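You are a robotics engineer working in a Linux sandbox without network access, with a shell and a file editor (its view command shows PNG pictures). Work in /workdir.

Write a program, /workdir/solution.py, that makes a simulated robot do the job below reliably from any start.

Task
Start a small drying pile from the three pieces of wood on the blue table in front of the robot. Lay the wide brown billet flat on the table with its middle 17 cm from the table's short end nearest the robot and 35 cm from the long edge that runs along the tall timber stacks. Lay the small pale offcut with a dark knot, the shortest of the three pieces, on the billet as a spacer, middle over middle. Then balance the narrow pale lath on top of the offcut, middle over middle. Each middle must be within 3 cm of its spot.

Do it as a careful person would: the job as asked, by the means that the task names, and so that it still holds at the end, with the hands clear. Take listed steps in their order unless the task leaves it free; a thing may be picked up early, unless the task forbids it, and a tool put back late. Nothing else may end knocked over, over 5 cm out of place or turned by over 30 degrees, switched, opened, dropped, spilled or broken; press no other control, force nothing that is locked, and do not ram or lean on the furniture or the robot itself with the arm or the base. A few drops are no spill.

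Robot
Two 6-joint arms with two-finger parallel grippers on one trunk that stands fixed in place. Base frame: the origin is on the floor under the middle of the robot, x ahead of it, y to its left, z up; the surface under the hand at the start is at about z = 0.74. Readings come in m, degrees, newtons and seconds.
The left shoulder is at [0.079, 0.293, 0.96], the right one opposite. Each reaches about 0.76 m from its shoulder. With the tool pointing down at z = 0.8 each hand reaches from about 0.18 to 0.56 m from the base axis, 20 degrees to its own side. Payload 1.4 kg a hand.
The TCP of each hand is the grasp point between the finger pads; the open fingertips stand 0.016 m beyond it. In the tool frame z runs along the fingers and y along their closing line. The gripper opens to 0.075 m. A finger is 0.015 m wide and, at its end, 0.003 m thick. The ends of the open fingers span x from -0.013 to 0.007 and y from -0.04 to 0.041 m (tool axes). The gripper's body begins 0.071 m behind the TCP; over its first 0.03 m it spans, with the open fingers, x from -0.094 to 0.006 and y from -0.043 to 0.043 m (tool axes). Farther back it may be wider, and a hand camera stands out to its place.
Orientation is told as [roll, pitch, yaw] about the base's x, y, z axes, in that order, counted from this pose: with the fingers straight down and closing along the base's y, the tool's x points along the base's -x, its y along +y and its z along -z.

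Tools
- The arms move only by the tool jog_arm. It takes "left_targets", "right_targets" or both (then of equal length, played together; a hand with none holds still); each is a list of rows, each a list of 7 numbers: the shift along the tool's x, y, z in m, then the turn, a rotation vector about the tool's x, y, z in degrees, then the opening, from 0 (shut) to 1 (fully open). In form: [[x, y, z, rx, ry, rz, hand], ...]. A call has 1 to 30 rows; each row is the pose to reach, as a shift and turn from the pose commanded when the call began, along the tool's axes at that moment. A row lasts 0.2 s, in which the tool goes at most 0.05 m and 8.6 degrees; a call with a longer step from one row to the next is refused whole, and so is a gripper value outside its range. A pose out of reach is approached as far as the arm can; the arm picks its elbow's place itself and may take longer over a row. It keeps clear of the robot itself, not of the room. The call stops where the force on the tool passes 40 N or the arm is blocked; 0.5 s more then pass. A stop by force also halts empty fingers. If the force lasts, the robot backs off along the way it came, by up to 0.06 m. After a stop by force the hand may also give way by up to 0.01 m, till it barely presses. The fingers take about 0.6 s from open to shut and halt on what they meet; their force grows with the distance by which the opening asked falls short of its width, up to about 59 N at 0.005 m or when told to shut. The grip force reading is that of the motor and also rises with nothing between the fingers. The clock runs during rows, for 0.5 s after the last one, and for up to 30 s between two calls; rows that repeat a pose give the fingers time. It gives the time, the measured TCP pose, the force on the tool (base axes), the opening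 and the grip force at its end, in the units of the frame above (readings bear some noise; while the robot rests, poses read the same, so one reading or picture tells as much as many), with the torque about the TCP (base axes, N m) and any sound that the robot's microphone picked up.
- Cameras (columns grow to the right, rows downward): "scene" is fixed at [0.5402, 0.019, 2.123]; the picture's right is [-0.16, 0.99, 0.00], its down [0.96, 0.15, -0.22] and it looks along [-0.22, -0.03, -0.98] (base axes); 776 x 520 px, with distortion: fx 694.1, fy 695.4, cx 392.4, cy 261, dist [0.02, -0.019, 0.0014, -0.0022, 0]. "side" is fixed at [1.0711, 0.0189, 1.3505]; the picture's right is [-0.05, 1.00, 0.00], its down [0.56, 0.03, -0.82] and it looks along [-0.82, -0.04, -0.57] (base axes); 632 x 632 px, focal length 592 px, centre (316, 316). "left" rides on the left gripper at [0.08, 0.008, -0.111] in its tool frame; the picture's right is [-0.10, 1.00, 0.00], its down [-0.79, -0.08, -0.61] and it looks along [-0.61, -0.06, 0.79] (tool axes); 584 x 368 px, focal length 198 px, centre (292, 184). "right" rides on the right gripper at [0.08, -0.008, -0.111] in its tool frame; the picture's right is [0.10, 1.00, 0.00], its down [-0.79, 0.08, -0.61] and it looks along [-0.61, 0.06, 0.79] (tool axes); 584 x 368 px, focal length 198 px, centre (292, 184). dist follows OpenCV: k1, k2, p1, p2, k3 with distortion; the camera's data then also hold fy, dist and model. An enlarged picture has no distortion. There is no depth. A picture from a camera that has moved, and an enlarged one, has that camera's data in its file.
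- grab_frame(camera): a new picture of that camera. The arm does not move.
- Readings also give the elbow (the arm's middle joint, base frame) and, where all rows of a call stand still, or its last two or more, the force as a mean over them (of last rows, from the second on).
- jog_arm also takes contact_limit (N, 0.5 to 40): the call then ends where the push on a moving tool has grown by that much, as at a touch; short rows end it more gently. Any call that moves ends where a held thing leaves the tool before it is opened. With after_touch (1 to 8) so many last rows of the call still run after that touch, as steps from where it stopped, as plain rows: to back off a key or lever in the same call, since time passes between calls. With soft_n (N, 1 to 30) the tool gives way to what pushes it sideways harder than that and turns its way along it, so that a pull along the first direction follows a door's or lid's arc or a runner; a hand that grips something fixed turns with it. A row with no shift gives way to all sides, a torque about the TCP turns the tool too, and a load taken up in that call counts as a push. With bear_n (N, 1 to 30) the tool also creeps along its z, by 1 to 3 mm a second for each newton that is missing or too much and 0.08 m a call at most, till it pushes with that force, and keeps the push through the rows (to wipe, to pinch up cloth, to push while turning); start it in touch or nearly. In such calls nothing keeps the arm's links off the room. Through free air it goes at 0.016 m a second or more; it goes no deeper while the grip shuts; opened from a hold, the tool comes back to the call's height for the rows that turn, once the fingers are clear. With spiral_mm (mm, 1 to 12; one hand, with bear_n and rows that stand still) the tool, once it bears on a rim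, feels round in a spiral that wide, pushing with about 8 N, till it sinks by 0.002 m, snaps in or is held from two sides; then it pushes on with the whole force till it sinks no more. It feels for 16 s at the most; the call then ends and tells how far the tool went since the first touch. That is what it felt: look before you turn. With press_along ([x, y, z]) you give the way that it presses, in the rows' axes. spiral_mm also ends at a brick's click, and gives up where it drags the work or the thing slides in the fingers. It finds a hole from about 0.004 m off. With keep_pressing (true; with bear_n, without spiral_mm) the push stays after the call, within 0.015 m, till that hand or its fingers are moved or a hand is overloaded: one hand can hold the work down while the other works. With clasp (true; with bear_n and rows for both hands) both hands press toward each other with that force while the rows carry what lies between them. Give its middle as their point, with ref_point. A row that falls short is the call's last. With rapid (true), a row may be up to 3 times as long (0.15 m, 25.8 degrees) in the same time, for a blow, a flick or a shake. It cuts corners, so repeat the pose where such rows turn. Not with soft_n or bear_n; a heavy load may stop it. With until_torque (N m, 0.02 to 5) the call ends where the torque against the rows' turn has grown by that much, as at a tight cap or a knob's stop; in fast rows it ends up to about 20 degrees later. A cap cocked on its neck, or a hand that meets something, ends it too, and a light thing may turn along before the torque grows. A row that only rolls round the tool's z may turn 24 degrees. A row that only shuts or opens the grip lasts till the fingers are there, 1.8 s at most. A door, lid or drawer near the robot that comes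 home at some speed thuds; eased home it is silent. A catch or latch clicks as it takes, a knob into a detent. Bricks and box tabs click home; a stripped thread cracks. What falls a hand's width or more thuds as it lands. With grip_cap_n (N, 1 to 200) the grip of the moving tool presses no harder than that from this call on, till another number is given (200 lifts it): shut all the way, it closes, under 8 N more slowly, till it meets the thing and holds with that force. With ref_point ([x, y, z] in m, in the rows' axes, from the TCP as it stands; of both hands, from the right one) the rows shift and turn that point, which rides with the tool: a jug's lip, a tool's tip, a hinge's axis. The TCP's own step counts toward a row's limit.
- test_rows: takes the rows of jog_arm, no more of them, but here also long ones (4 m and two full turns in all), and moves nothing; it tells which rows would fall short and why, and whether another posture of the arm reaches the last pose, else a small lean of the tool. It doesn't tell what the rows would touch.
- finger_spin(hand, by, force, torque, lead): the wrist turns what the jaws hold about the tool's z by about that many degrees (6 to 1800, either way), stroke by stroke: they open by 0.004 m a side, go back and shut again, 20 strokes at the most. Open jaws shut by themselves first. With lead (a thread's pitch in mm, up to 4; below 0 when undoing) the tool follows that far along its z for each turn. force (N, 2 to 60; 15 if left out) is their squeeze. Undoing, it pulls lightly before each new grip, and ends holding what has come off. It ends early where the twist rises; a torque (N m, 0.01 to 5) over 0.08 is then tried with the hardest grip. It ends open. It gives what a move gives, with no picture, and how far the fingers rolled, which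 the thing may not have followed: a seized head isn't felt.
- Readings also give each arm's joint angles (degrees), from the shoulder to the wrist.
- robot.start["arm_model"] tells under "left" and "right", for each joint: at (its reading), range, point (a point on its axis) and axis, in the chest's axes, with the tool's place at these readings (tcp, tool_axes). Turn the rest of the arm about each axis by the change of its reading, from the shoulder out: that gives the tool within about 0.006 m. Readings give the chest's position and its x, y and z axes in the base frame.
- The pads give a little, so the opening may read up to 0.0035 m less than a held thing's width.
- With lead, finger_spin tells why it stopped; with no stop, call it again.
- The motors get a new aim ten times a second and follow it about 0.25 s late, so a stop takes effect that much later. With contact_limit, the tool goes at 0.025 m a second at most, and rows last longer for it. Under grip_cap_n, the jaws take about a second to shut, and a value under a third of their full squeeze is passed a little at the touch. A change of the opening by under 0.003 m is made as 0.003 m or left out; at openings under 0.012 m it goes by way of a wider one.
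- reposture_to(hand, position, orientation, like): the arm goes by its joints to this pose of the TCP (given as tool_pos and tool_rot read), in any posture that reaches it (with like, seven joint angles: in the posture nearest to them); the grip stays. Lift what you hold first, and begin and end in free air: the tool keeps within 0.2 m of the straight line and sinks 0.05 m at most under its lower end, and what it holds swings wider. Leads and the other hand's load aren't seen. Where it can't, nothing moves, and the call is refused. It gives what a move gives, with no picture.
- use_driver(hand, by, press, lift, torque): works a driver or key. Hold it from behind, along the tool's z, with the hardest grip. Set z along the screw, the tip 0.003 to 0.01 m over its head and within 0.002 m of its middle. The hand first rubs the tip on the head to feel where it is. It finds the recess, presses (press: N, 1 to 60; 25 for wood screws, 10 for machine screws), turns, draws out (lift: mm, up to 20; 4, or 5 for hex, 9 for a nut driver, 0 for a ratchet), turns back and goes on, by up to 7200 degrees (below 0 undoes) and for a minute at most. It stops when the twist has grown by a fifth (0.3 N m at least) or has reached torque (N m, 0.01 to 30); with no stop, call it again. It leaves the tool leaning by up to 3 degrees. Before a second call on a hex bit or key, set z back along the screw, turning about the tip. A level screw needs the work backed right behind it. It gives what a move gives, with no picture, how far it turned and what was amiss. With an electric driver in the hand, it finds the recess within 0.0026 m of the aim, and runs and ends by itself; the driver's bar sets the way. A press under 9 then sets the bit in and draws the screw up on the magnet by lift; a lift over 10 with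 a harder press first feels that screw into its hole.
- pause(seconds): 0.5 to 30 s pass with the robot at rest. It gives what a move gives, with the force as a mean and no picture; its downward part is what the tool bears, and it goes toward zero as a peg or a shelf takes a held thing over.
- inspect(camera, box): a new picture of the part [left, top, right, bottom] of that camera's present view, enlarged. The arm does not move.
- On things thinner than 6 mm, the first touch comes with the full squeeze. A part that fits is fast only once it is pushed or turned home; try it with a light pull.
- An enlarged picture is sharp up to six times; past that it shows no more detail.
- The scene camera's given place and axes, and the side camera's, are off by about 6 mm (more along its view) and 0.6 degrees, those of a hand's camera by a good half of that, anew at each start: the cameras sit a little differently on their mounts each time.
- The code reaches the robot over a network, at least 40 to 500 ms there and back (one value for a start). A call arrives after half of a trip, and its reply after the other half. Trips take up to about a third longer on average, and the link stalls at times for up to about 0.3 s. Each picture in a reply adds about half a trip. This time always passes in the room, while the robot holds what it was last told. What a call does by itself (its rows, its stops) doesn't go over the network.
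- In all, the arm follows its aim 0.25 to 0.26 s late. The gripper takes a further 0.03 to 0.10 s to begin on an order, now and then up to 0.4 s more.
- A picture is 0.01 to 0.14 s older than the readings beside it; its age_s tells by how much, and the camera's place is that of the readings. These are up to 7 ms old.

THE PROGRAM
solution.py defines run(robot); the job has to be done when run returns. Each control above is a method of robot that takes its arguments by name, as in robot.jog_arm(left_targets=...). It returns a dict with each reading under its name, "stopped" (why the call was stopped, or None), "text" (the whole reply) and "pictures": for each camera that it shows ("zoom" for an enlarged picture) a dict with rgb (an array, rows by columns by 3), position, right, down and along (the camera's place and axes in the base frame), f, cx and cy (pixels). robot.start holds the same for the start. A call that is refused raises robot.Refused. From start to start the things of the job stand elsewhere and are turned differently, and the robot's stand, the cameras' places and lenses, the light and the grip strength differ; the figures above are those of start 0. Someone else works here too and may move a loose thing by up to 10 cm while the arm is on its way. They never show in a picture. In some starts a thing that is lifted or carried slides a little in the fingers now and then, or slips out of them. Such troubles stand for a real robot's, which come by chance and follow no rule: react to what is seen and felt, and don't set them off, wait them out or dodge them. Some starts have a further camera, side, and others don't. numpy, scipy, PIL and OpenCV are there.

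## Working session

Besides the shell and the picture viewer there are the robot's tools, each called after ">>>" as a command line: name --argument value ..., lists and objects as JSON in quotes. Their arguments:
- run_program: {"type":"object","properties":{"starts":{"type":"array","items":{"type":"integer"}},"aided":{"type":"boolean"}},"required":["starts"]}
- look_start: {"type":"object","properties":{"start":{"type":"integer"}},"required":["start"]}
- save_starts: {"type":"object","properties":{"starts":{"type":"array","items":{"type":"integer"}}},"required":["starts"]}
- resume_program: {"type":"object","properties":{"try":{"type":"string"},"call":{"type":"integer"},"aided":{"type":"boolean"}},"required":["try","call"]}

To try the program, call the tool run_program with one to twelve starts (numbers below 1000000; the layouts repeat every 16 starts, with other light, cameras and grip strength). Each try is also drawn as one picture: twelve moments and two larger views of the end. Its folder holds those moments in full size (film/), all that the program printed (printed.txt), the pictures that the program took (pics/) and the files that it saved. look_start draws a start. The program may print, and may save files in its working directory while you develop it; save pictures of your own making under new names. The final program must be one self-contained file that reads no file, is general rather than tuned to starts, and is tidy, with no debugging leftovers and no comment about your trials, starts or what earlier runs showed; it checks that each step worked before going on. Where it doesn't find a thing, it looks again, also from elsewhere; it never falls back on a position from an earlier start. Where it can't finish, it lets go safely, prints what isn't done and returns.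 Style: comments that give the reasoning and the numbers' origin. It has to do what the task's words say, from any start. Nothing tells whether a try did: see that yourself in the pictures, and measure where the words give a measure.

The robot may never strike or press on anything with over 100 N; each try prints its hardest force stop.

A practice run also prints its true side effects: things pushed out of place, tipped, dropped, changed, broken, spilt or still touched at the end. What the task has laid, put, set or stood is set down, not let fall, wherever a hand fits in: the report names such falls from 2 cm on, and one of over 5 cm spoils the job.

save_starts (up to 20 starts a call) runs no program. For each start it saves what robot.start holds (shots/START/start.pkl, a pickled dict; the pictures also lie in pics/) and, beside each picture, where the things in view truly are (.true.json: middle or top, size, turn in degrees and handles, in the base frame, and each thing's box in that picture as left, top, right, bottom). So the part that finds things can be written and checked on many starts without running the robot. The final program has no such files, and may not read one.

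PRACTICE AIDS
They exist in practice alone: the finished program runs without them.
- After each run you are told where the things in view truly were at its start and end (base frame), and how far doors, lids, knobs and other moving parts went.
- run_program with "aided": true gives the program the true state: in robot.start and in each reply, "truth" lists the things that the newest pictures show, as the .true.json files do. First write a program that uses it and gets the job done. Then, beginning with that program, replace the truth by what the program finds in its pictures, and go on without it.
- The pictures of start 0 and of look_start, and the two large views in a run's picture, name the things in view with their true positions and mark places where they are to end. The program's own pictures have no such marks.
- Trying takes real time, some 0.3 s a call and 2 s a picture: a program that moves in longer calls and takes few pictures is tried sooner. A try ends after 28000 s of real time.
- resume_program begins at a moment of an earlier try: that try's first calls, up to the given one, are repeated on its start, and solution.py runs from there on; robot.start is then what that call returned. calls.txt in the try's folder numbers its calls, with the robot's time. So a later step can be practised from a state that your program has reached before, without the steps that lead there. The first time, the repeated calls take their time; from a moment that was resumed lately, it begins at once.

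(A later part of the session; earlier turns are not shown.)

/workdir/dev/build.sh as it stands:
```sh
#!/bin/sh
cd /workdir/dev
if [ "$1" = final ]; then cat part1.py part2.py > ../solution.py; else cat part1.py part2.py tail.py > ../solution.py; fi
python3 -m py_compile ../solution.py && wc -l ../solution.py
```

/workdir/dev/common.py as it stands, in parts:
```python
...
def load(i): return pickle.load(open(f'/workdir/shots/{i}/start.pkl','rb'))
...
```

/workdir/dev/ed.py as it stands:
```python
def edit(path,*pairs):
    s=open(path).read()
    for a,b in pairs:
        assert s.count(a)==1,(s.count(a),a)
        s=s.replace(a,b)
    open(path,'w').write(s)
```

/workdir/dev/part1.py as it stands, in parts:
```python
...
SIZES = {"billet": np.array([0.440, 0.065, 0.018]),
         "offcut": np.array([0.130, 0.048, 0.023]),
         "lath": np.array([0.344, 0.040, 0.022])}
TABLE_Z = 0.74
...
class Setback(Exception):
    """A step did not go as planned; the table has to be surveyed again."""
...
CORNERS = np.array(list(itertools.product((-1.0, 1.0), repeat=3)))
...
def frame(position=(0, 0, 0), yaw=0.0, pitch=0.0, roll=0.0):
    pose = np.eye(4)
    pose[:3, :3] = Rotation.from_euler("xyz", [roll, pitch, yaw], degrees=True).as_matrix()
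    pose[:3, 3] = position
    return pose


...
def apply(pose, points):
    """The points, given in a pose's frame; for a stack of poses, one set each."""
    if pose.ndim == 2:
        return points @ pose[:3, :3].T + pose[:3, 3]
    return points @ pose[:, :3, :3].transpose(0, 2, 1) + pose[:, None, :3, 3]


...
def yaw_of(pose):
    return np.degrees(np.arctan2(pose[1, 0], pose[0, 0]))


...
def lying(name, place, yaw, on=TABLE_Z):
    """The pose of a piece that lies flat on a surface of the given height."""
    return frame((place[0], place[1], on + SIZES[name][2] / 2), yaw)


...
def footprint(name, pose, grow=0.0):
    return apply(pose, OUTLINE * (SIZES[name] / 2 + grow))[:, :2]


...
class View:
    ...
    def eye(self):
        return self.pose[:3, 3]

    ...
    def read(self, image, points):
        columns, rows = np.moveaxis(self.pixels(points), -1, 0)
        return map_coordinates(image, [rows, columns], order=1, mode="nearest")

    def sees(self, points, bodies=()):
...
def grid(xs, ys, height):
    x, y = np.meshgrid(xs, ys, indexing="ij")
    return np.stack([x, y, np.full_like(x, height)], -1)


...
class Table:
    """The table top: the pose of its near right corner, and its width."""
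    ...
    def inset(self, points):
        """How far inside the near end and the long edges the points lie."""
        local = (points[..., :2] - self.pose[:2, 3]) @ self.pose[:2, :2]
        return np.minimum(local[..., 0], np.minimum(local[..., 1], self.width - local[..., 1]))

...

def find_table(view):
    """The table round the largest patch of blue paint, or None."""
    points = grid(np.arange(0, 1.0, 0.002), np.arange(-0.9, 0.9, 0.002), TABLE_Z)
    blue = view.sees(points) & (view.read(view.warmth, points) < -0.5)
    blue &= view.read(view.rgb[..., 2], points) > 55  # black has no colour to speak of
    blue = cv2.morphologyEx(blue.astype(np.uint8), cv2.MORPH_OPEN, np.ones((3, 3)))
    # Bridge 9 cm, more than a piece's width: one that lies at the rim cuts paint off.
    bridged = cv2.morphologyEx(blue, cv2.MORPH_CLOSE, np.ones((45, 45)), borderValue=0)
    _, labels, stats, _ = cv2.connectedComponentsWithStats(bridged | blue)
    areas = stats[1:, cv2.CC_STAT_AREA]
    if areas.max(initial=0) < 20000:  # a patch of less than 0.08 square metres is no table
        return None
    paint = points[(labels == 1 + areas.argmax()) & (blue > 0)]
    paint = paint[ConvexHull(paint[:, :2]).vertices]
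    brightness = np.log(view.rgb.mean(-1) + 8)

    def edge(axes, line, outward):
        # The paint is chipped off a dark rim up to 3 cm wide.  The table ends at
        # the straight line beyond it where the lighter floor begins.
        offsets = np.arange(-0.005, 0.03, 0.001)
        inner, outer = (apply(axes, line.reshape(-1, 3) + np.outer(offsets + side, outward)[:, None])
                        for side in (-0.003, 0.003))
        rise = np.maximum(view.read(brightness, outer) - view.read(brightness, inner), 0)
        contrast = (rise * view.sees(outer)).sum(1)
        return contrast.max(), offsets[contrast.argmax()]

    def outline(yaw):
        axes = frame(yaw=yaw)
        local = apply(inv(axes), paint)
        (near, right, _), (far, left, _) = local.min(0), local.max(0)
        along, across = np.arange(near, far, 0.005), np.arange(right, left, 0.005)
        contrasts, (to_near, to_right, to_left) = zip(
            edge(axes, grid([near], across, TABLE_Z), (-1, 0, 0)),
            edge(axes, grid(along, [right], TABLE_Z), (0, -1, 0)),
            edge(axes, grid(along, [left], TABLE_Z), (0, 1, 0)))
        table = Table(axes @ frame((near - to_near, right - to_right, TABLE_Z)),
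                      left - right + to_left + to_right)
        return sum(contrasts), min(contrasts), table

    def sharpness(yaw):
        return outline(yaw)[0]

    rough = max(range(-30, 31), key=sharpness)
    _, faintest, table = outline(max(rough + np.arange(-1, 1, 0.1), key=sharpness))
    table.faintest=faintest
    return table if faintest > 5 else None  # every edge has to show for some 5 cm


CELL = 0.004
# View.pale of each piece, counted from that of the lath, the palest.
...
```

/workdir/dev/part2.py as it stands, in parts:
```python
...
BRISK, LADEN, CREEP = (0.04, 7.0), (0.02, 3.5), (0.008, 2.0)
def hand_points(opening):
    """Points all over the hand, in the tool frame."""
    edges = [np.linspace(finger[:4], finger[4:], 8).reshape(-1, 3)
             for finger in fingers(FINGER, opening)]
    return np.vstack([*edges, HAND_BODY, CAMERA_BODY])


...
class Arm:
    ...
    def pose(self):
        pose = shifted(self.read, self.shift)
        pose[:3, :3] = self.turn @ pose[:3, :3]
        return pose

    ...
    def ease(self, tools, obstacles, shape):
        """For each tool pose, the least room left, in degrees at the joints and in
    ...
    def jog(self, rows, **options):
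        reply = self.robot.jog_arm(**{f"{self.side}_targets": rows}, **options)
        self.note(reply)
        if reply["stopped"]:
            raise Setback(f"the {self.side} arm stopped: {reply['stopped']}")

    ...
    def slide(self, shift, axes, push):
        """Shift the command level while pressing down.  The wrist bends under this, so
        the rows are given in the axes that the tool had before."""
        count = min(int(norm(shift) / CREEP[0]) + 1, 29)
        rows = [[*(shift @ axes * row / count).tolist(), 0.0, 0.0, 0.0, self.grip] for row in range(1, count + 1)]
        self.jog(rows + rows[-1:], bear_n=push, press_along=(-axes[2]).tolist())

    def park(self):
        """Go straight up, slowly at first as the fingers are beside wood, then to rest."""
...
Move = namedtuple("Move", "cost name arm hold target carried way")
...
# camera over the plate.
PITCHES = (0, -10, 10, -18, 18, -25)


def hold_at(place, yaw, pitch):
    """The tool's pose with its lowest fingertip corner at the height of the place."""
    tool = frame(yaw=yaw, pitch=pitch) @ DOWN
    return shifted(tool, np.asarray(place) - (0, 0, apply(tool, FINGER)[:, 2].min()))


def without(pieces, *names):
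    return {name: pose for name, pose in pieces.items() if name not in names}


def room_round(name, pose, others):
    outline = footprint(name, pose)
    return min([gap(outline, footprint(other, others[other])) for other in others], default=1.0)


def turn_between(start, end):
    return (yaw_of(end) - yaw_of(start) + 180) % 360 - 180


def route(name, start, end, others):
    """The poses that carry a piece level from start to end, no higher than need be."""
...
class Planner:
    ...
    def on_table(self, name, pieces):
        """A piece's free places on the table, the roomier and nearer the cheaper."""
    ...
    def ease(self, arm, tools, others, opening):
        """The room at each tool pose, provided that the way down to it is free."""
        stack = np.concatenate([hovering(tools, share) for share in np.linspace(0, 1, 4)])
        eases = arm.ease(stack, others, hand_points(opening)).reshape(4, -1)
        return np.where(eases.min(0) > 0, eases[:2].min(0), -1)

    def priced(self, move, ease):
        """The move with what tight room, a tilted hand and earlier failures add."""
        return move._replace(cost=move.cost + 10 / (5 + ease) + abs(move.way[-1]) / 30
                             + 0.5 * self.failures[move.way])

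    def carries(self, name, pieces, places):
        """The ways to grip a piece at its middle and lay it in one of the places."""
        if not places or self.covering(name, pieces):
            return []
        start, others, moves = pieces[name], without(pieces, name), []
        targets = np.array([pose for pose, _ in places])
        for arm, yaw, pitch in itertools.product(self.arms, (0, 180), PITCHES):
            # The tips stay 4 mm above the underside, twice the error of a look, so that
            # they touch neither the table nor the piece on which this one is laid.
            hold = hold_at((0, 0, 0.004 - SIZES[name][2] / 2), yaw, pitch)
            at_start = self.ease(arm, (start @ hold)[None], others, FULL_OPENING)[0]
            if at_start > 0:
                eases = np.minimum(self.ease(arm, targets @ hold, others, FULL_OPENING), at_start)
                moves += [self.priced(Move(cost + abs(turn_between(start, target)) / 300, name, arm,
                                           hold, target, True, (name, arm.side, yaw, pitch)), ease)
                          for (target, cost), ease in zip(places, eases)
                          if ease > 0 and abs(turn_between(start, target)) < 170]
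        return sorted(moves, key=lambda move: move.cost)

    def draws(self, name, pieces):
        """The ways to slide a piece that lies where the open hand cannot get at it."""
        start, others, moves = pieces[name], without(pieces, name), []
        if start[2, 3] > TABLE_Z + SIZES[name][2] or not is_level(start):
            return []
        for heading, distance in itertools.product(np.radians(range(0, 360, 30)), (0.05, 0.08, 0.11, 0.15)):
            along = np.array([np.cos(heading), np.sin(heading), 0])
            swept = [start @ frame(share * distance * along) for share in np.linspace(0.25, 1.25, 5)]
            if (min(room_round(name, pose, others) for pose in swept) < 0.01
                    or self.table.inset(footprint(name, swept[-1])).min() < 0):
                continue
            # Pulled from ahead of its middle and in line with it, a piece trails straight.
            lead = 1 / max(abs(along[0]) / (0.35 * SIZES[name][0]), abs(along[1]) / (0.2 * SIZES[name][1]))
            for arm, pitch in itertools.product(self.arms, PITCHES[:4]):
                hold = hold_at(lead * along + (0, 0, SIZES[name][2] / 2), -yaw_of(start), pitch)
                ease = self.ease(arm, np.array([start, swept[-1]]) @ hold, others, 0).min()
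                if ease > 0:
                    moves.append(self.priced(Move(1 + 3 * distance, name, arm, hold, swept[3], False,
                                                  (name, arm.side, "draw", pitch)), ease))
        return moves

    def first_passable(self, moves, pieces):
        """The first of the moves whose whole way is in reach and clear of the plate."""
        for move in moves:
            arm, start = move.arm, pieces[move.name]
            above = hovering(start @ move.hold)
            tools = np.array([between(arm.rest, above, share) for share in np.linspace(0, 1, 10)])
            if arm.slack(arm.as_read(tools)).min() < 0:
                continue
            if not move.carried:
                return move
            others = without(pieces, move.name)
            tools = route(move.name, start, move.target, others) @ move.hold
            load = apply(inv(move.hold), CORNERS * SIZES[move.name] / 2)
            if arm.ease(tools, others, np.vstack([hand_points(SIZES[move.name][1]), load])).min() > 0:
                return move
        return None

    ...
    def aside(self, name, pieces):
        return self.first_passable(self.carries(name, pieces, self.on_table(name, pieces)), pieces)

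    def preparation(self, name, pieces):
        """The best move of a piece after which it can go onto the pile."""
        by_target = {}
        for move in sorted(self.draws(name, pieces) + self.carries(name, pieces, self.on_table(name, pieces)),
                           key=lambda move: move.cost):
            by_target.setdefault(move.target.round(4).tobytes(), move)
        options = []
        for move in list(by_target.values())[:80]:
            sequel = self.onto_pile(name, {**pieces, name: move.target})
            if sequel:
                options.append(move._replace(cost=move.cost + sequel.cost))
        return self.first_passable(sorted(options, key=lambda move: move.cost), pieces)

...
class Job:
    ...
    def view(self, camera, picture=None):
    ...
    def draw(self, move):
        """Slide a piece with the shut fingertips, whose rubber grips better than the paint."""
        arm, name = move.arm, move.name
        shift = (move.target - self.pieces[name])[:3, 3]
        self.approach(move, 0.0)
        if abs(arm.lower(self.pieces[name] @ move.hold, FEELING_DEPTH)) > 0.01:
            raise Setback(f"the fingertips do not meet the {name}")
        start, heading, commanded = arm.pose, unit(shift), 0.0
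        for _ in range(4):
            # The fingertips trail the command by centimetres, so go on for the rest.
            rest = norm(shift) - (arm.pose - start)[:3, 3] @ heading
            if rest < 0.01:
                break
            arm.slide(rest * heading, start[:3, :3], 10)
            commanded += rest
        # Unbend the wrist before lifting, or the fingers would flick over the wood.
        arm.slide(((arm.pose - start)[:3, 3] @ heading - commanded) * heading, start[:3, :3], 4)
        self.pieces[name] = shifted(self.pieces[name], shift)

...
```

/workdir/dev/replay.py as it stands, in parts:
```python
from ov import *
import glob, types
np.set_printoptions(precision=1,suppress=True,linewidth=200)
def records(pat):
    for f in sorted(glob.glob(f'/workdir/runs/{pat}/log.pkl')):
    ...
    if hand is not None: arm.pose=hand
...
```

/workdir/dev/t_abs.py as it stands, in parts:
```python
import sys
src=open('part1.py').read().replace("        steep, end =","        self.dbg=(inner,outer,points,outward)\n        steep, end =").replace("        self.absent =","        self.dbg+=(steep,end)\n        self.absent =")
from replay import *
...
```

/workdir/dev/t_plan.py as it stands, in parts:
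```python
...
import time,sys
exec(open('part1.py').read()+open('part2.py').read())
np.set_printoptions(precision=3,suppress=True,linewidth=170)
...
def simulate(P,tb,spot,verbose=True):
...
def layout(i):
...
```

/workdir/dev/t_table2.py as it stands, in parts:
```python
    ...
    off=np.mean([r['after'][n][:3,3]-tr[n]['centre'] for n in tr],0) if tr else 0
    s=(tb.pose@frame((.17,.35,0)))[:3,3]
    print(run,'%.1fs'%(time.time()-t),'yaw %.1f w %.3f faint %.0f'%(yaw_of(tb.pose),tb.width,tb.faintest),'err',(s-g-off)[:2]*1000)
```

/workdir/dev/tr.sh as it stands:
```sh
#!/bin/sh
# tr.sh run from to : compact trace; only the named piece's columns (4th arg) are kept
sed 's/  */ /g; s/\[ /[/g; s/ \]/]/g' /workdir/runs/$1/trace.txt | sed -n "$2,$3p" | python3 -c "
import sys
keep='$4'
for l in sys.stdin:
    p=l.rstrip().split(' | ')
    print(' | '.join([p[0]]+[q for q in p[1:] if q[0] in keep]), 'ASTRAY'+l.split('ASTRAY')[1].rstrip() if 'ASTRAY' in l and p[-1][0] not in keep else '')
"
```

View /workdir/pics/a.png

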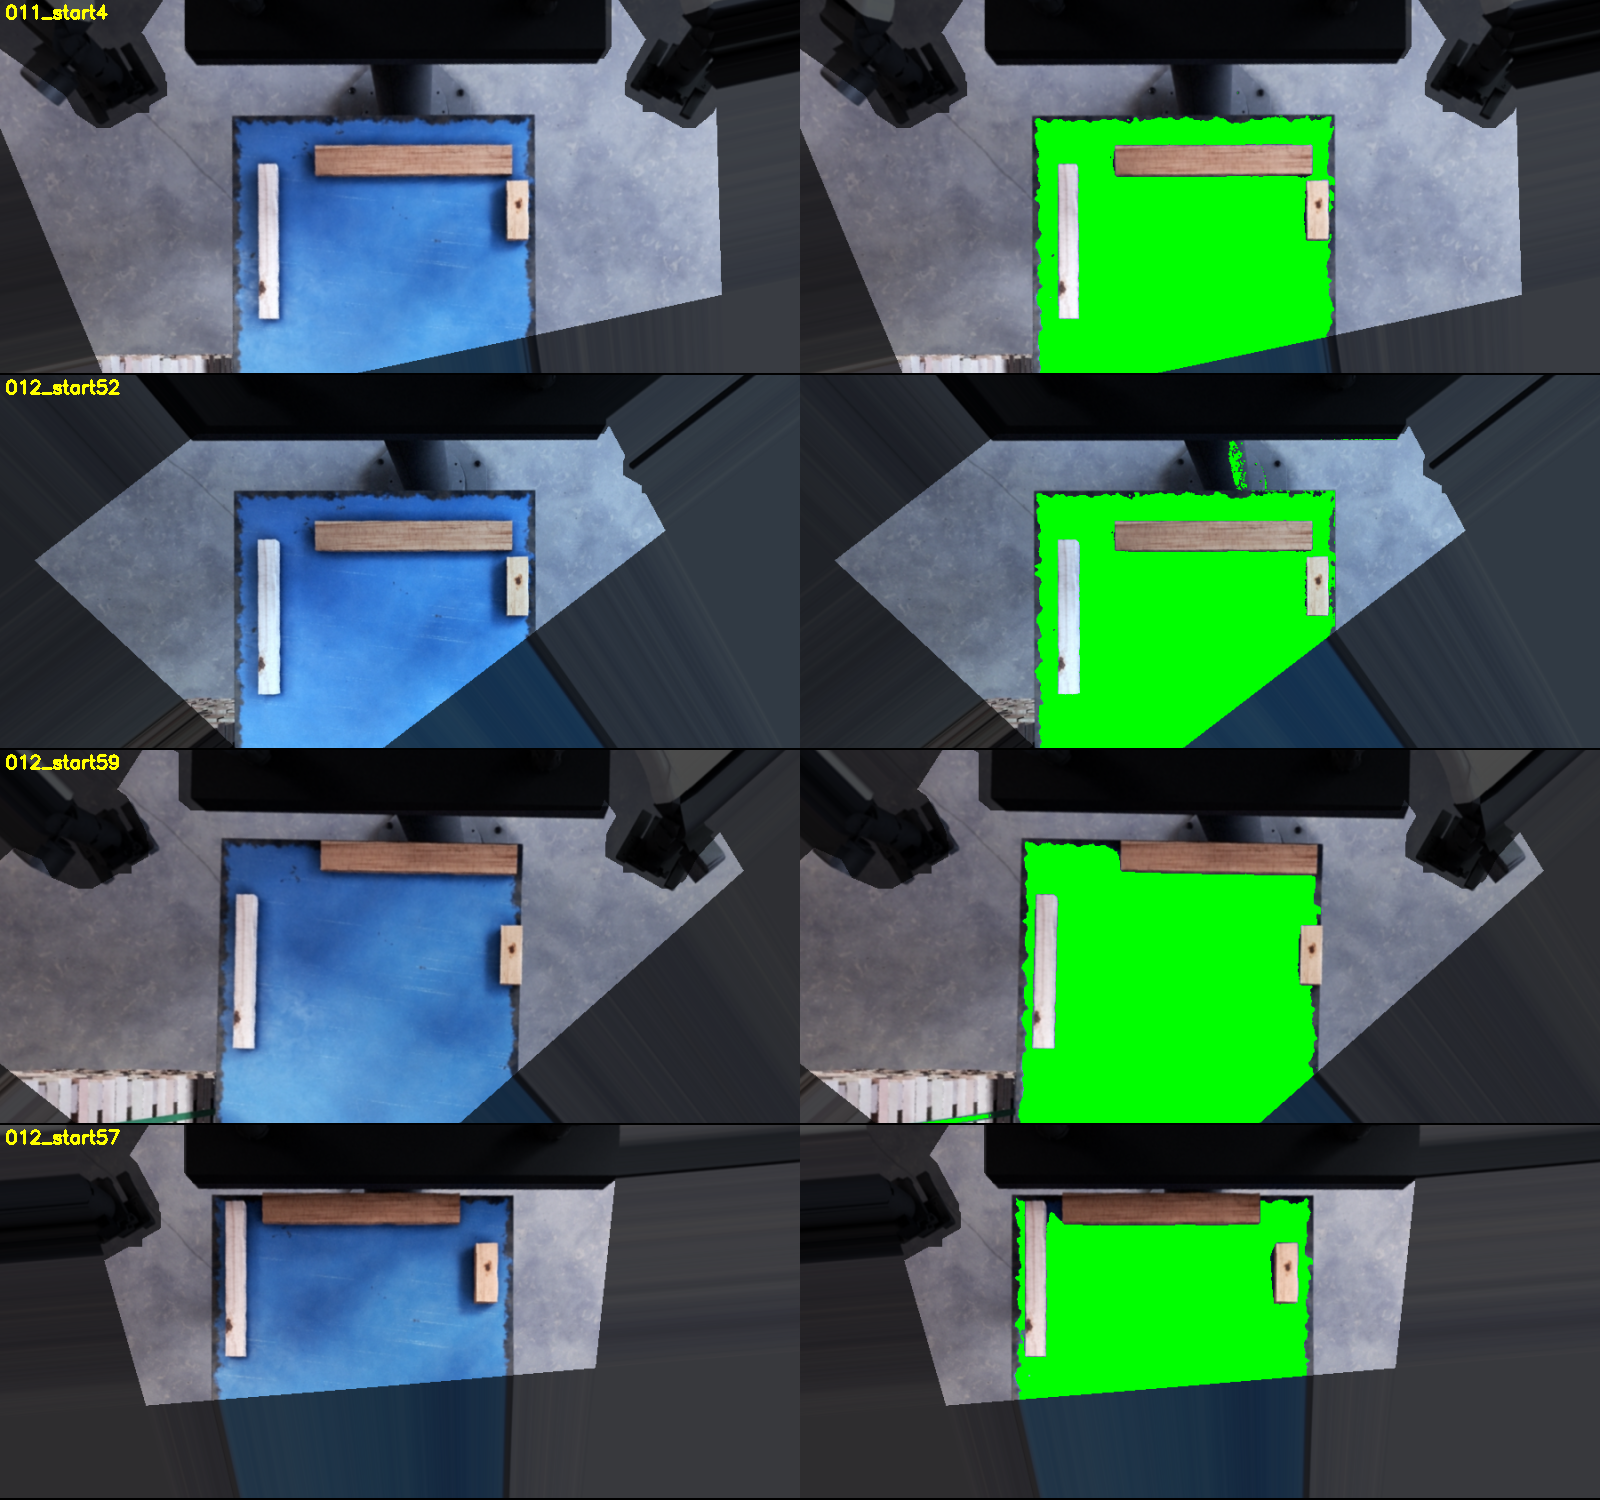

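```bash
cd /workdir/dev && python3 - <<'EOF'
s=open('part1.py').read()
a=s.index('def find_table(view):'); b=s.index('CELL = 0.004')
s=s[:a]+'''def find_table(view):
    """The table round the blue paint, or None."""
    spacing = 0.002
    points = grid(np.arange(0, 1.0, spacing), np.arange(-0.9, 0.9, spacing), TABLE_Z)
    seen, warmth = view.sees(points), view.read(view.warmth, points)
    blue = seen & (warmth < -0.5) & (view.read(view.rgb[..., 2], points) > 55)  # black has no hue
    if blue.sum() < 20000:  # less than 0.08 square metres is no table
        return None
    # Under a blue cast shaded greys turn bluish too, but the paint stays well ahead.
    paint = points[blue & (warmth < np.median(warmth[blue]) + 0.4)]
    brightness = np.where(seen, np.log(view.read(view.rgb.mean(-1), points) + 8), np.nan)

    def extent(values):
        # A row counts if it holds 6 cm of paint; straps and sheens elsewhere are narrower.
        rows = np.flatnonzero(np.bincount(((values - values.min()) / 0.004).astype(int)) > 60)
        return values.min() + 0.004 * np.array([rows.min(initial=999), rows.max(initial=0) + 1])

    def edge(axes, line, outward):
        # The paint is chipped off a dark rim up to 3 cm wide.  The table ends at
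        # the straight line beyond it where the lighter floor begins.
        offsets = np.arange(-0.005, 0.035, 0.001)
        lines = line.reshape(-1, 3) + np.outer(offsets, outward)[:, None]
        cells = (apply(axes, np.array([lines - 0.003 * outward, lines + 0.003 * outward]))
                 - points[0, 0])[..., :2] / spacing
        inner, outer = map_coordinates(brightness, np.moveaxis(cells, -1, 0), order=1, cval=np.nan)
        contrast = np.fmax(outer - inner, 0).sum(1)
        return contrast.max(), offsets[contrast.argmax()]

    def outline(yaw):
        axes = frame(yaw=yaw)
        (near, far), (right, left) = map(extent, apply(inv(axes), paint).T[:2])
        along, across = np.arange(near, far, 0.005), np.arange(right, left, 0.005)
        x, y, _ = np.eye(3)
        contrasts, (to_near, to_right, to_left) = zip(edge(axes, grid([near], across, TABLE_Z), -x),
                                                      edge(axes, grid(along, [right], TABLE_Z), -y),
                                                      edge(axes, grid(along, [left], TABLE_Z), y))
        return contrasts, Table(axes @ frame((near - to_near, right - to_right, TABLE_Z)),
                                left - right + to_left + to_right)

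    def sharpness(yaw):
        return sum(outline(yaw)[0])

    rough = max(range(-30, 31), key=sharpness)
    contrasts, table = outline(max(rough + np.arange(-1, 1, 0.1), key=sharpness))
    table.faintest=min(contrasts)
    # A clean edge gives about 2 a centimetre, and each has to show for 8 cm at least.
    return table if min(contrasts) > 16 else None


'''+s[b:]
open('part1.py','w').write(s)
EOF
sed -i 's/^    s=(tb.pose/    if not tb: print(run,None); continue\n    s=(tb.pose/' t_table2.py; python3 t_table2.py
```

```text
009_start0 6.3s yaw -0.0 w 0.682 faint 48 err [0.3 5.8]
009_start3 5.0s yaw -0.0 w 0.680 faint 52 err [1.9 7.9]
009_start8 7.0s yaw -0.0 w 0.682 faint 74 err [1.1 5.4]
009_start9 5.9s yaw -0.0 w 0.684 faint 68 err [3.3 5.6]
010_start1 4.3s yaw 0.8 w 0.684 faint 60 err [1.5 5.6]
010_start10 6.9s yaw 0.9 w 0.688 faint 26 err [-0.5  3.5]
010_start13 5.4s yaw -0.2 w 0.687 faint 50 err [0.2 2.5]
010_start15 2.3s yaw -0.2 w 0.686 faint 48 err [-0.8  4.4]
010_start6 6.1s yaw -0.0 w 0.682 faint 71 err [3.6 5.7]
011_start11 4.8s yaw 0.5 w 0.687 faint 95 err [-0.3  3.4]
011_start12 7.3s yaw 0.3 w 0.677 faint 55 err [2.9 8.2]
011_start14 9.5s yaw -0.0 w 0.684 faint 59 err [2.4 5.7]
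011_start2 3.7s yaw -0.4 w 0.688 faint 57 err [0.6 3.1]
011_start26 3.1s yaw -0.0 w 0.682 faint 35 err [2.9 5.4]
011_start31 4.2s yaw -0.0 w 0.680 faint 54 err [4.5 7.4]
011_start4 4.7s yaw -0.0 w 0.682 faint 59 err [2.7 5.5]
011_start5 4.0s yaw 0.6 w 0.686 faint 43 err [0.1 4.3]
012_start48 5.2s yaw -0.5 w 0.684 faint 53 err [2.1 4.4]
012_start49 4.3s yaw -0.2 w 0.679 faint 61 err [3.4 8.1]
012_start50 6.3s yaw -0.0 w 0.684 faint 68 err [0.4 5.3]
012_start51 4.7s yaw 0.3 w 0.671 faint 49 err [ 5.8 13.5]
012_start52 4.8s yaw -0.0 w 0.678 faint 49 err [1.7 8. ]
012_start53 4.4s yaw 0.7 w 0.685 faint 31 err [0.8 4.3]
012_start54 5.1s yaw -0.5 w 0.686 faint 65 err [1.  3.7]
012_start55 4.4s yaw -0.2 w 0.690 faint 51 err [-0.4  2. ]
012_start56 7.0s yaw -0.0 w 0.686 faint 78 err [2.3 3.8]
012_start57 3.0s yaw -0.0 w 0.678 faint 59 err [3.3 7.4]
012_start58 4.3s yaw 0.1 w 0.685 faint 37 err [0.8 3.7]
012_start59 5.7s yaw -1.1 w 0.678 faint 59 err [1.5 9.2]
```

```bash
cd /workdir/dev && cat > t_final.py <<'EOF'
from replay import *
import re
for f in sorted(glob.glob(f'/workdir/runs/{sys.argv[1]}/log.pkl')):
    r=pickle.load(open(f,'rb'))[-1]; P=r['after']; T={n:np.array(t['centre']) for n,t in r['truth'].items()}; tb=Table(*r['table'])
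    s=(tb.pose@frame((.17,.35,0)))[:3,3]
    print(f.split('/')[-2],'seen b',(P['billet'][:3,3]-s)[:2]*1000,'o',(P['offcut']-P['billet'])[:2,3]*1000,'l',(P['lath']-P['offcut'])[:2,3]*1000,
      '| true o',(T['offcut']-T['billet'])[:2]*1000,'l',(T['lath']-T['offcut'])[:2]*1000)
EOF
python3 t_final.py '01[12]*'; grep -n "==" ../runs/012_start55/trace.txt
```

```text
011_start11 seen b [-0.5 -1.4] o [ 1.2 -3.3] l [2.1 5.3] | true o [ 2. -4.] l [2. 6.]
011_start12 seen b [-0.4 -0.5] o [-1.1  1.7] l [1.2 4.1] | true o [-2.  0.] l [1. 5.]
011_start14 seen b [ 0.1 -1.6] o [ 1.6 -6. ] l [-1.7  0.9] | true o [ 2. -6.] l [-2.  2.]
011_start2 seen b [ 0.6 -0.1] o [-0.4 -2. ] l [-2.3 -1.4] | true o [-1. -1.] l [-3. -1.]
011_start26 seen b [3.2 0.2] o [ 4.2 -2.5] l [-0.1  1.9] | true o [ 4. -3.] l [1. 1.]
011_start31 seen b [ 3.1 -0.8] o [ 2.  -3.2] l [-0.7  2.7] | true o [ 2. -3.] l [0. 3.]
011_start4 seen b [ 3.9 -3.1] o [ 2.8 -6.7] l [ 0.5 -1.8] | true o [ 3. -6.] l [ 1. -3.]
011_start5 seen b [-2.6 -4.3] o [ 2.8 -2.2] l [-0.6 -1.3] | true o [ 2. -2.] l [-1. -1.]
012_start48 seen b [-2.  -5.3] o [ 2.7 -8.1] l [ 0.  -0.6] | true o [ 2. -8.] l [-1. -1.]
012_start49 seen b [ 0.2 -0.6] o [0.9 0.6] l [-1.  -0.4] | true o [-1.  1.] l [-1.  0.]
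012_start50 seen b [1.9 4.1] o [ 0.4 -1.7] l [-0.8 -1.6] | true o [ 0. -2.] l [ 0. -1.]
012_start51 seen b [ 3.1 -4.8] o [0.6 1.4] l [ 1.  -0.2] | true o [ 0. -3.] l [ 2. -4.]
012_start52 seen b [-0.3  0.6] o [ 2.2 -5.7] l [0.4 1.5] | true o [ 3. -8.] l [-1.  2.]
012_start53 seen b [ 2.1 -0.6] o [4.  1.2] l [1.1 1.9] | true o [4. 1.] l [1. 2.]
012_start54 seen b [-2.7  2.8] o [-0.1  1.2] l [-0.8  2. ] | true o [-1.  1.] l [-1.  2.]
012_start55 seen b [ 1.5 -0.4] o [  2.  -11.4] l [-0.1  1. ] | true o [  2. -10.] l [0. 0.]
012_start56 seen b [ 2.4 -2.7] o [-0.3 -3.4] l [ 256.7 -209.4] | true o [-1. -4.] l [ 255. -209.]
012_start57 seen b [-0.  -0.8] o [ 1.5 -0.2] l [-1.4  2.4] | true o [ 1. -1.] l [-2.  3.]
012_start58 seen b [ 1.8 -0.7] o [ 7.7 -1.4] l [ 2.9 -0.9] | true o [ 9. -2.] l [ 2. -1.]
012_start59 seen b [ 5.7 -4.6] o [1.6 4.7] l [-0.9  2.8] | true o [2. 4.] l [-2.  3.]
6:== carry ('billet', 'right', 0, 0) cost 0.3 [365.7 -90.1 749. ] 90
47:== carry ('offcut', 'left', 0, -18) cost 1.0 [367.2 -90.6 769.5] -1
88:== carry ('lath', 'right', 0, -10) cost 0.9 [ 369.1 -100.9  792. ] 89
```

```bash
cd /workdir/dev && ./tr.sh 012_start55 68 88 o | cut -c1-200
```

```text
 jog 92.3 l 22 [-47.2 -317.4 -13.2] [0.5 -0.1 0.7 0.] -> [376.3 -81.9 810.3] [0.4, -16.0, -4.0] F [-0.4, 1.4, -0.2] w 0.0471 55.4 
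look#14 l dhand [-5. -1.6 -2.4] [-1.2 -0.3 -0.2] drift [-10.5 -9.1 1.7] [-2.1 -2.7 2.8] | o [368. -92. 792.1] [-1.6 -4.2 -0.9] err [-5. -4. 1.1] tilt 4 
 jog 94.4 l 4 [0.3 0.7 4.1] [-1.6 4.2 0.4 0.] -> [375.7 -83.5 807.1] [2.2, -12.4, -4.5] F [-3.8, 4.7, -0.2] w 0.0471 55.7 
 jog 95.6 l 2 [-0. 2.2 4.2] [0.1 0.6 -0.1 0.] -> [378.2 -81.2 804.7] [1.9, -12.1, -4.1] F [2.8, -4.8, -1.0] w 0.0471 55.5 
 jog 96.6 l 2 [2.2 -0.2 3.6] [-0.1 0.3 0.2 0.] -> [376.8 -80.4 800.6] [2.3, -11.7, -4.3] F [-0.5, 0.6, 0.5] w 0.0471 55.8 
 lower above 0.5 lateral [0. 0.8] 
look#15 l dhand [-1.5 0.5 -0.5] [0.2 -0.2 -0.2] drift [-11.9 -8.6 1.2] [-2. -2.8 2.6] | o [366.1 -89.5 781.] [0.4 -0.4 -1.] err [-4.9 -1.5 1.] tilt 0 
 jog 98.4 l 2 [-0.7 -1.2 4.2] [0.3 0.4 -0.2 0.] -> [375.7 -80.7 794.] [2.3, -10.8, -4.3] F [-5.4, 4.3, -0.2] w 0.0471 55.5 
 jog 99.4 l 2 [-1.8 -1.1 4.4] [0.4 -0.5 -0.2 0.] -> [379.3 -83.4 792.7] [1.5, -11.5, -4.0] F [-3.6, 3.4, 1.0] w 0.0471 55.6 
 jog 100.3 l 2 [2. 1.5 3.7] [-0.4 0.2 0.1 0.] -> [379.5 -83.1 790.] [1.4, -11.6, -4.0] F [-2.7, 2.3, 0.6] w 0.0471 55.8 
 jog 101.3 l 2 [2.1 1.1 3.7] [-0.5 0.3 0.1 0.] -> [379.5 -83.1 789.8] [1.4, -11.6, -4.0] F [-4.0, 3.6, 2.2] w 0.0471 55.6 
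 jog 102.3 l 2 [2.1 1.1 3.7] [-0.5 0.3 0.1 0.] -> [379.3 -83.1 789.7] [1.5, -11.6, -4.1] F [-3.6, 3.4, 4.0] w 0.0471 55.7 
 jog 103.3 l 2 [1.9 1.2 3.7] [-0.4 0.3 -0. 0.] -> [379.4 -83.1 789.6] [1.7, -11.5, -4.1] F [-3.4, 4.1, 4.0] w 0.0471 55.4 
 jog 104.3 l 2 [2. 1.1 3.7] [-0.2 0.2 -0. 0.] -> [379.4 -83.2 789.5] [1.7, -11.5, -4.0] F [-1.7, 2.5, 4.5] w 0.0471 55.6 
 jog 105.3 l 2 [-1.6 0.2 -7.8] [0. -0. 0. 0.] -> [379.6 -83.1 789.8] [1.7, -11.5, -4.0] F [-2.9, 3.5, 2.6] w 0.0471 55.4 
 touch above 0.4 lateral [1.4 -1.3] 
 jog 106.6 l 2 [0. 0. 0.] [0. 0. 0. 1.] -> [377.7 -80.9 785.9] [2.3, -10.9, -4.2] F [-4.0, 4.3, 1.5] w 0.075 0.2 
 jog 108.4 l 6 [-6.6 1.4 -34.3] [0. 0. 0. 1.] -> [372.2 -73.6 802.1] [4.3, -9.0, -4.5] F [-0.3, -1.8, -1.8] w 0.075 0.1 
 jog 112.8 l 19 [126.3 611.8 -102.7] [5.4 11.1 28.6 1.] -> [267.9 536.6 926.9] [0.1, 1.6, -32.0] F [-2.2, -1.7, -1.1] w 0.075 0.0 
look#16 | o [369.1 -100.9 769.5] [0. 0. -0.7] err [-4.9 -9.9 -0.5] tilt 0 
== carry ('lath', 'right', 0, -10) cost 0.9 [369.1 -100.9 792.] 89 
```

```bash
cd /workdir/dev && python3 - <<'EOF'
from ed import edit
edit('part1.py',("    table.faintest=min(contrasts)\n",""))
edit('part2.py',
('''        """Shift the command level while pressing down.  The wrist bends under this, so
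        the rows are given in the axes that the tool had before."""
        count = min(int(norm(shift) / CREEP[0]) + 1, 29)
        rows = [[*(shift @ axes * row / count).tolist(), 0.0, 0.0, 0.0, self.grip] for row in range(1, count + 1)]
        self.jog(rows + rows[-1:], bear_n=push, press_along=(-axes[2]).tolist())
''','''        """Shift the command level while pressing down.  The wrist bends under this, so
        the rows are given in the axes that the tool had before."""
        # The push takes a second to build up, and without it the tips only skate.
        shares = np.r_[np.zeros(5), np.linspace(0, 1, min(int(norm(shift) / CREEP[0]) + 2, 24)), 1]
        rows = [[*(share * shift @ axes).tolist(), 0.0, 0.0, 0.0, self.grip] for share in shares]
        self.jog(rows, bear_n=push, press_along=(-axes[2]).tolist())
'''),
('''    def carries(self, name, pieces, places):
        """The ways to grip a piece at its middle and lay it in one of the places."""
''','''    def carries(self, name, pieces, places, offsets=(0,)):
        """The ways to grip a piece, so many of its lengths from its middle, and lay it
        in one of the places."""
'''),
("for arm, yaw, pitch in itertools.product(self.arms, (0, 180), PITCHES):","for arm, offset, yaw, pitch in itertools.product(self.arms, offsets, (0, 180), PITCHES):"),
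("hold = hold_at((0, 0, 0.004 - SIZES[name][2] / 2), yaw, pitch)","hold = hold_at(SIZES[name] * (offset, 0, -0.5) + (0, 0, 0.004), yaw, pitch)"),
('''                moves += [self.priced(Move(cost + abs(turn_between(start, target)) / 300, name, arm,
                                           hold, target, True, (name, arm.side, yaw, pitch)), ease)
''','''                way = (name, arm.side, offset, yaw, pitch)
                moves += [self.priced(Move(cost + 3 * abs(offset) + abs(turn_between(start, target)) / 300,
                                           name, arm, hold, target, True, way), ease)
'''),
('''    def draws(self, name, pieces):
''','''    def relays(self, name, pieces):
        """The ways to lay a piece elsewhere on the table.  One whose middle is out of
        reach is taken nearer an end."""
        return self.carries(name, pieces, self.on_table(name, pieces), (0, -0.2, 0.2, -0.38, 0.38))

    def draws(self, name, pieces):
'''),
("for arm, pitch in itertools.product(self.arms, PITCHES[:4]):","for arm, pitch in itertools.product(self.arms, DRAWING_PITCHES):"),
("PITCHES = (0, -10, 10, -18, 18, -25)\n","PITCHES = (0, -10, 10, -18, 18, -25)\n# Pressing bends a hand that is tilted outward still farther, by up to 20 degrees.\nDRAWING_PITCHES = (0, 10, 18)\n"),
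('''            tools = route(move.name, start, move.target, others) @ move.hold
            load = apply(inv(move.hold), CORNERS * SIZES[move.name] / 2)
            if arm.ease(tools, others, np.vstack([hand_points(SIZES[move.name][1]), load])).min() > 0:
''','''            poses = route(move.name, start, move.target, others)
            # Held far from its middle a piece may trail its other end, so its way has to be bare.
            if abs(move.hold[0, 3]) > 0.05 and np.ptp(poses[:, 2, 3]) > 0.001:
                continue
            load = apply(inv(move.hold), CORNERS * SIZES[move.name] / 2)
            shape = np.vstack([hand_points(SIZES[move.name][1]), load])
            if arm.ease(poses @ move.hold, others, shape).min() > 0:
'''),
("return self.first_passable(self.carries(name, pieces, self.on_table(name, pieces)), pieces)","return self.first_passable(self.relays(name, pieces), pieces)"),
('''        for move in sorted(self.draws(name, pieces) + self.carries(name, pieces, self.on_table(name, pieces)),
                           key=lambda move: move.cost):
''','''        for move in sorted(self.draws(name, pieces) + self.relays(name, pieces), key=lambda move: move.cost):
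'''),
("Move(1 + 3 * distance, name","Move(2.5 + 3 * distance, name"),
('''            if rest < 0.01:
                break
''','''            if arm.pose[2, 3] < start[2, 3] - 0.01:
                raise Setback(f"the fingertips have slid off the {name}")
            if rest < 0.01:
                break
'''),
)
EOF
time python3 t_plan.py
```

```text
[array([9.688]), array([11.734])] [array([17.991, 10.015]), array([17.991, 10.015])]
0 True b DRAW l('draw', 10) c3.7 ->(0.27,0.04,-89) 1s | b r(0, 180, 0) c0.3 ->(0.37,-0.02,-90) 0s | o l(0, 180, 0) c0.4 ->(0.37,-0.02,179) 0s | l r(0, 180, 0) c0.6 ->(0.37,-0.02,-90) 0s
1 True b r(0, 180, 0) c2.1 ->(0.32,-0.07,-120) 0s | o l(0, 180, 0) c0.7 ->(0.32,-0.07,149) 0s | l r(0, 180, 0) c0.5 ->(0.32,-0.07,-120) 0s
2 True b r(0, 180, 0) c1.0 ->(0.37,-0.02,-115) 0s | o l(0, 180, 0) c0.6 ->(0.37,-0.02,154) 0s | l r(0, 180, 0) c0.6 ->(0.37,-0.02,-115) 0s
3 True l r(0, 180, 0) c1.3 ->(0.53,-0.26,89) 1s | b DRAW r('draw', 10) c3.6 ->(0.28,-0.14,-90) 1s | b r(0, 180, 0) c0.2 ->(0.37,-0.12,-90) 0s | o l(0, 180, 18) c2.1 ->(0.37,-0.12,14) 0s | l r(0, 0, 0) c0.4 ->(0.37,-0.12,89) 0s
4 True b r(0, 180, 0) c0.4 ->(0.42,-0.02,-90) 0s | o l(0, 180, -10) c0.8 ->(0.42,-0.02,179) 0s | l r(0, 180, -10) c1.0 ->(0.42,-0.02,-90) 0s
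5 True b r(0, 180, 0) c0.3 ->(0.42,-0.07,-90) 0s | o l(0, 180, -25) c1.2 ->(0.42,-0.07,179) 0s | l r(0, 180, -10) c1.0 ->(0.42,-0.07,-90) 0s
6 True b r(0, 180, 0) c0.7 ->(0.37,-0.12,-90) 0s | o l(0, 180, 18) c2.1 ->(0.37,-0.12,14) 0s | l r(0, 180, 0) c0.6 ->(0.37,-0.12,-90) 0s
7 True b r(0, 180, 0) c0.3 ->(0.37,-0.07,-90) 0s | o l(0, 180, -10) c0.8 ->(0.37,-0.07,179) 0s | l r(0, 180, -10) c0.9 ->(0.37,-0.07,-90) 0s
8 True b r(0, 180, 0) c0.4 ->(0.37,-0.07,-90) 0s | o l(0, 180, -10) c0.8 ->(0.37,-0.07,179) 0s | l r(0.38, 180, -18) c4.0 ->(0.53,-0.21,-90) 1s | l r(0, 180, 0) c0.5 ->(0.37,-0.07,-90) 0s
9 True b DRAW r('draw', 10) c4.5 ->(0.30,-0.09,-90) 1s | b r(0, 180, 0) c0.8 ->(0.32,-0.07,-70) 0s | o l(0, 180, 0) c0.4 ->(0.32,-0.07,-160) 0s | l r(0, 180, 0) c0.8 ->(0.32,-0.07,-70) 0s
10 True b l(0, 0, 0) c1.6 ->(0.47,0.03,-125) 0s | o l(0, 180, -18) c1.0 ->(0.47,0.03,145) 0s | l r(0, 180, -25) c1.5 ->(0.47,0.03,-125) 0s
11 True b r(0, 180, 0) c1.5 ->(0.37,-0.07,-90) 0s | o l(0, 180, -10) c0.8 ->(0.37,-0.07,179) 0s | l r(0, 180, 0) c0.8 ->(0.37,-0.07,-90) 0s
12 True b r(0, 180, 0) c0.4 ->(0.37,-0.07,-90) 0s | o l(0, 180, -10) c1.3 ->(0.37,-0.07,179) 0s | l r(0, 180, 0) c0.6 ->(0.37,-0.07,-90) 0s
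13 True b l(0, 0, 0) c1.6 ->(0.42,-0.02,-130) 0s | o l(0, 180, -10) c0.9 ->(0.42,-0.02,140) 0s | l r(0, 180, -25) c1.3 ->(0.42,-0.02,-130) 0s
14 True b r(0, 180, 0) c1.5 ->(0.37,-0.07,-90) 0s | o l(0, 180, -10) c0.8 ->(0.37,-0.07,179) 0s | l r(0, 180, -10) c0.9 ->(0.37,-0.07,-90) 0s
15 True b DRAW r('draw', 10) c4.5 ->(0.28,-0.06,-90) 1s | b r(0, 180, 0) c1.1 ->(0.37,-0.07,-120) 0s | o l(0, 180, -10) c1.0 ->(0.37,-0.07,149) 0s | l r(0, 180, -10) c0.8 ->(0.37,-0.07,-120) 0s
real	0m12.329s
user	0m11.674s
sys	0m0.832s
```

```bash
cd /workdir/dev && ./build.sh && cat > t_mc.py <<'EOF'
import io,contextlib
with contextlib.redirect_stdout(io.StringIO()): from t_plan import *
seed=int(sys.argv[1]); N=int(sys.argv[2]); bad=0
for k in range(seed,seed+N):
    rng=np.random.default_rng(k); i=k%16; P,tb,spot=layout(i)
    for a in arms: a.shift=np.r_[rng.normal(0,.008,2),0]; a.turn=frame(yaw=rng.normal(0,2),pitch=rng.normal(0,2),roll=rng.normal(0,2))[:3,:3]
    n=list(SIZES)[rng.integers(3)]
    for _ in range(100):
        a=rng.uniform(0,2*np.pi); d=rng.uniform(.05,.1)
        q=lying(n,P[n][:2,3]+d*np.array([np.cos(a),np.sin(a)]),yaw_of(P[n])+rng.uniform(-25,25))
        if room_round(n,q,without(P,n))>0.005 and tb.inset(footprint(n,q)).min()>-0.005: P[n]=q; break
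    s='%d L%d %s (%.3f,%.3f,%d)'%(k,i,n,*P[n][:2,3],yaw_of(P[n])); t=time.time()
    ok,out=simulate(P,tb,spot)
    if not ok or len(out)>5: bad+=not ok; print(s,ok,'%.0fs'%(time.time()-t),' | '.join(out),flush=True)
print('bad',bad,N)
EOF
(OMP_NUM_THREADS=1 python3 t_mc.py 0 160 > /tmp/mc1.txt & OMP_NUM_THREADS=1 python3 t_mc.py 160 160 > /tmp/mc2.txt; wait); cat /tmp/mc1.txt /tmp/mc2.txt | cut -c1-330
```

```text
1294 ../solution.py
40 L8 lath (0.754,-0.238,157) False 1s b r(0, 180, 0) c0.5 ->(0.37,-0.07,-90) 0s | o l(0, 180, -10) c0.9 ->(0.37,-0.07,179) 0s
74 L10 lath (0.664,-0.199,160) False 0s b l(0, 0, 0) c1.7 ->(0.47,0.03,-130) 0s | o l(0, 180, -18) c1.1 ->(0.47,0.03,140) 0s
77 L13 lath (0.637,-0.233,-169) False 1s b r(0, 180, 0) c0.7 ->(0.42,-0.02,-95) 0s | o l(0, 180, -10) c0.8 ->(0.42,-0.02,175) 0s
99 L3 offcut (0.316,0.128,-173) True 3s l r(0, 180, 0) c1.3 ->(0.53,-0.26,89) 1s | b DRAW r('draw', 10) c4.2 ->(0.28,-0.14,-90) 1s | b r(0, 180, 0) c0.8 ->(0.37,-0.12,-110) 0s | o l(0, 180, 0) c3.4 ->(0.28,0.13,-128) 1s | o r(0, 180, -10) c1.5 ->(0.37,-0.12,159) 0s | l r(0, 0, 0) c0.4 ->(0.37,-0.12,70) 0s
157 L13 lath (0.633,-0.133,-161) False 1s b r(0, 180, 0) c0.5 ->(0.42,-0.02,-95) 0s | o l(0, 180, -10) c0.8 ->(0.42,-0.02,175) 0s
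bad 4 160
170 L10 lath (0.668,-0.245,177) False 1s b l(0, 0, 0) c1.3 ->(0.47,0.03,-120) 0s | o l(0, 180, -10) c0.8 ->(0.47,0.03,149) 0s
173 L13 lath (0.645,-0.217,160) False 1s b r(0, 180, 0) c0.3 ->(0.42,-0.02,-90) 0s | o l(0, 180, -18) c1.0 ->(0.42,-0.02,179) 0s
221 L13 lath (0.625,-0.193,166) False 1s b r(0, 180, 0) c0.9 ->(0.42,-0.02,-100) 0s | o l(0, 180, -10) c0.9 ->(0.42,-0.02,169) 0s
255 L15 offcut (0.408,0.129,171) True 3s l r(0, 180, 0) c1.4 ->(0.53,-0.21,89) 1s | o l(0, 180, 0) c1.8 ->(0.53,0.11,-98) 1s | b DRAW l('draw', 10) c3.6 ->(0.28,-0.03,-90) 1s | b r(0, 180, 0) c0.3 ->(0.37,-0.07,-90) 0s | o l(0, 180, 0) c1.5 ->(0.37,-0.07,-150) 0s | l r(0, 0, 0) c0.3 ->(0.37,-0.07,89) 0s
264 L8 lath (0.760,-0.249,175) False 1s b r(0, 180, 0) c0.6 ->(0.37,-0.07,-90) 0s | o l(0, 180, -10) c0.9 ->(0.37,-0.07,179) 0s
266 L10 lath (0.693,-0.230,-179) False 1s b l(0, 0, 0) c1.3 ->(0.47,0.03,-120) 0s | o l(0, 180, -10) c0.9 ->(0.47,0.03,149) 0s
269 L13 lath (0.614,-0.119,-159) False 1s b r(0, 180, 0) c0.8 ->(0.42,-0.02,-105) 0s | o l(0, 180, -10) c0.8 ->(0.42,-0.02,165) 0s
285 L13 lath (0.632,-0.108,177) False 1s b r(0, 180, 0) c0.9 ->(0.42,-0.02,-105) 0s | o l(0, 180, -18) c1.4 ->(0.42,-0.02,179) 0s
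296 L8 lath (0.744,-0.235,168) False 1s b r(0, 180, 0) c0.4 ->(0.37,-0.07,-90) 0s | o l(0, 180, -10) c0.7 ->(0.37,-0.07,179) 0s
314 L10 lath (0.668,-0.233,-164) False 1s b l(0, 0, 0) c1.4 ->(0.47,0.03,-120) 0s | o l(0, 180, -10) c1.0 ->(0.47,0.03,149) 0s
bad 9 160
```

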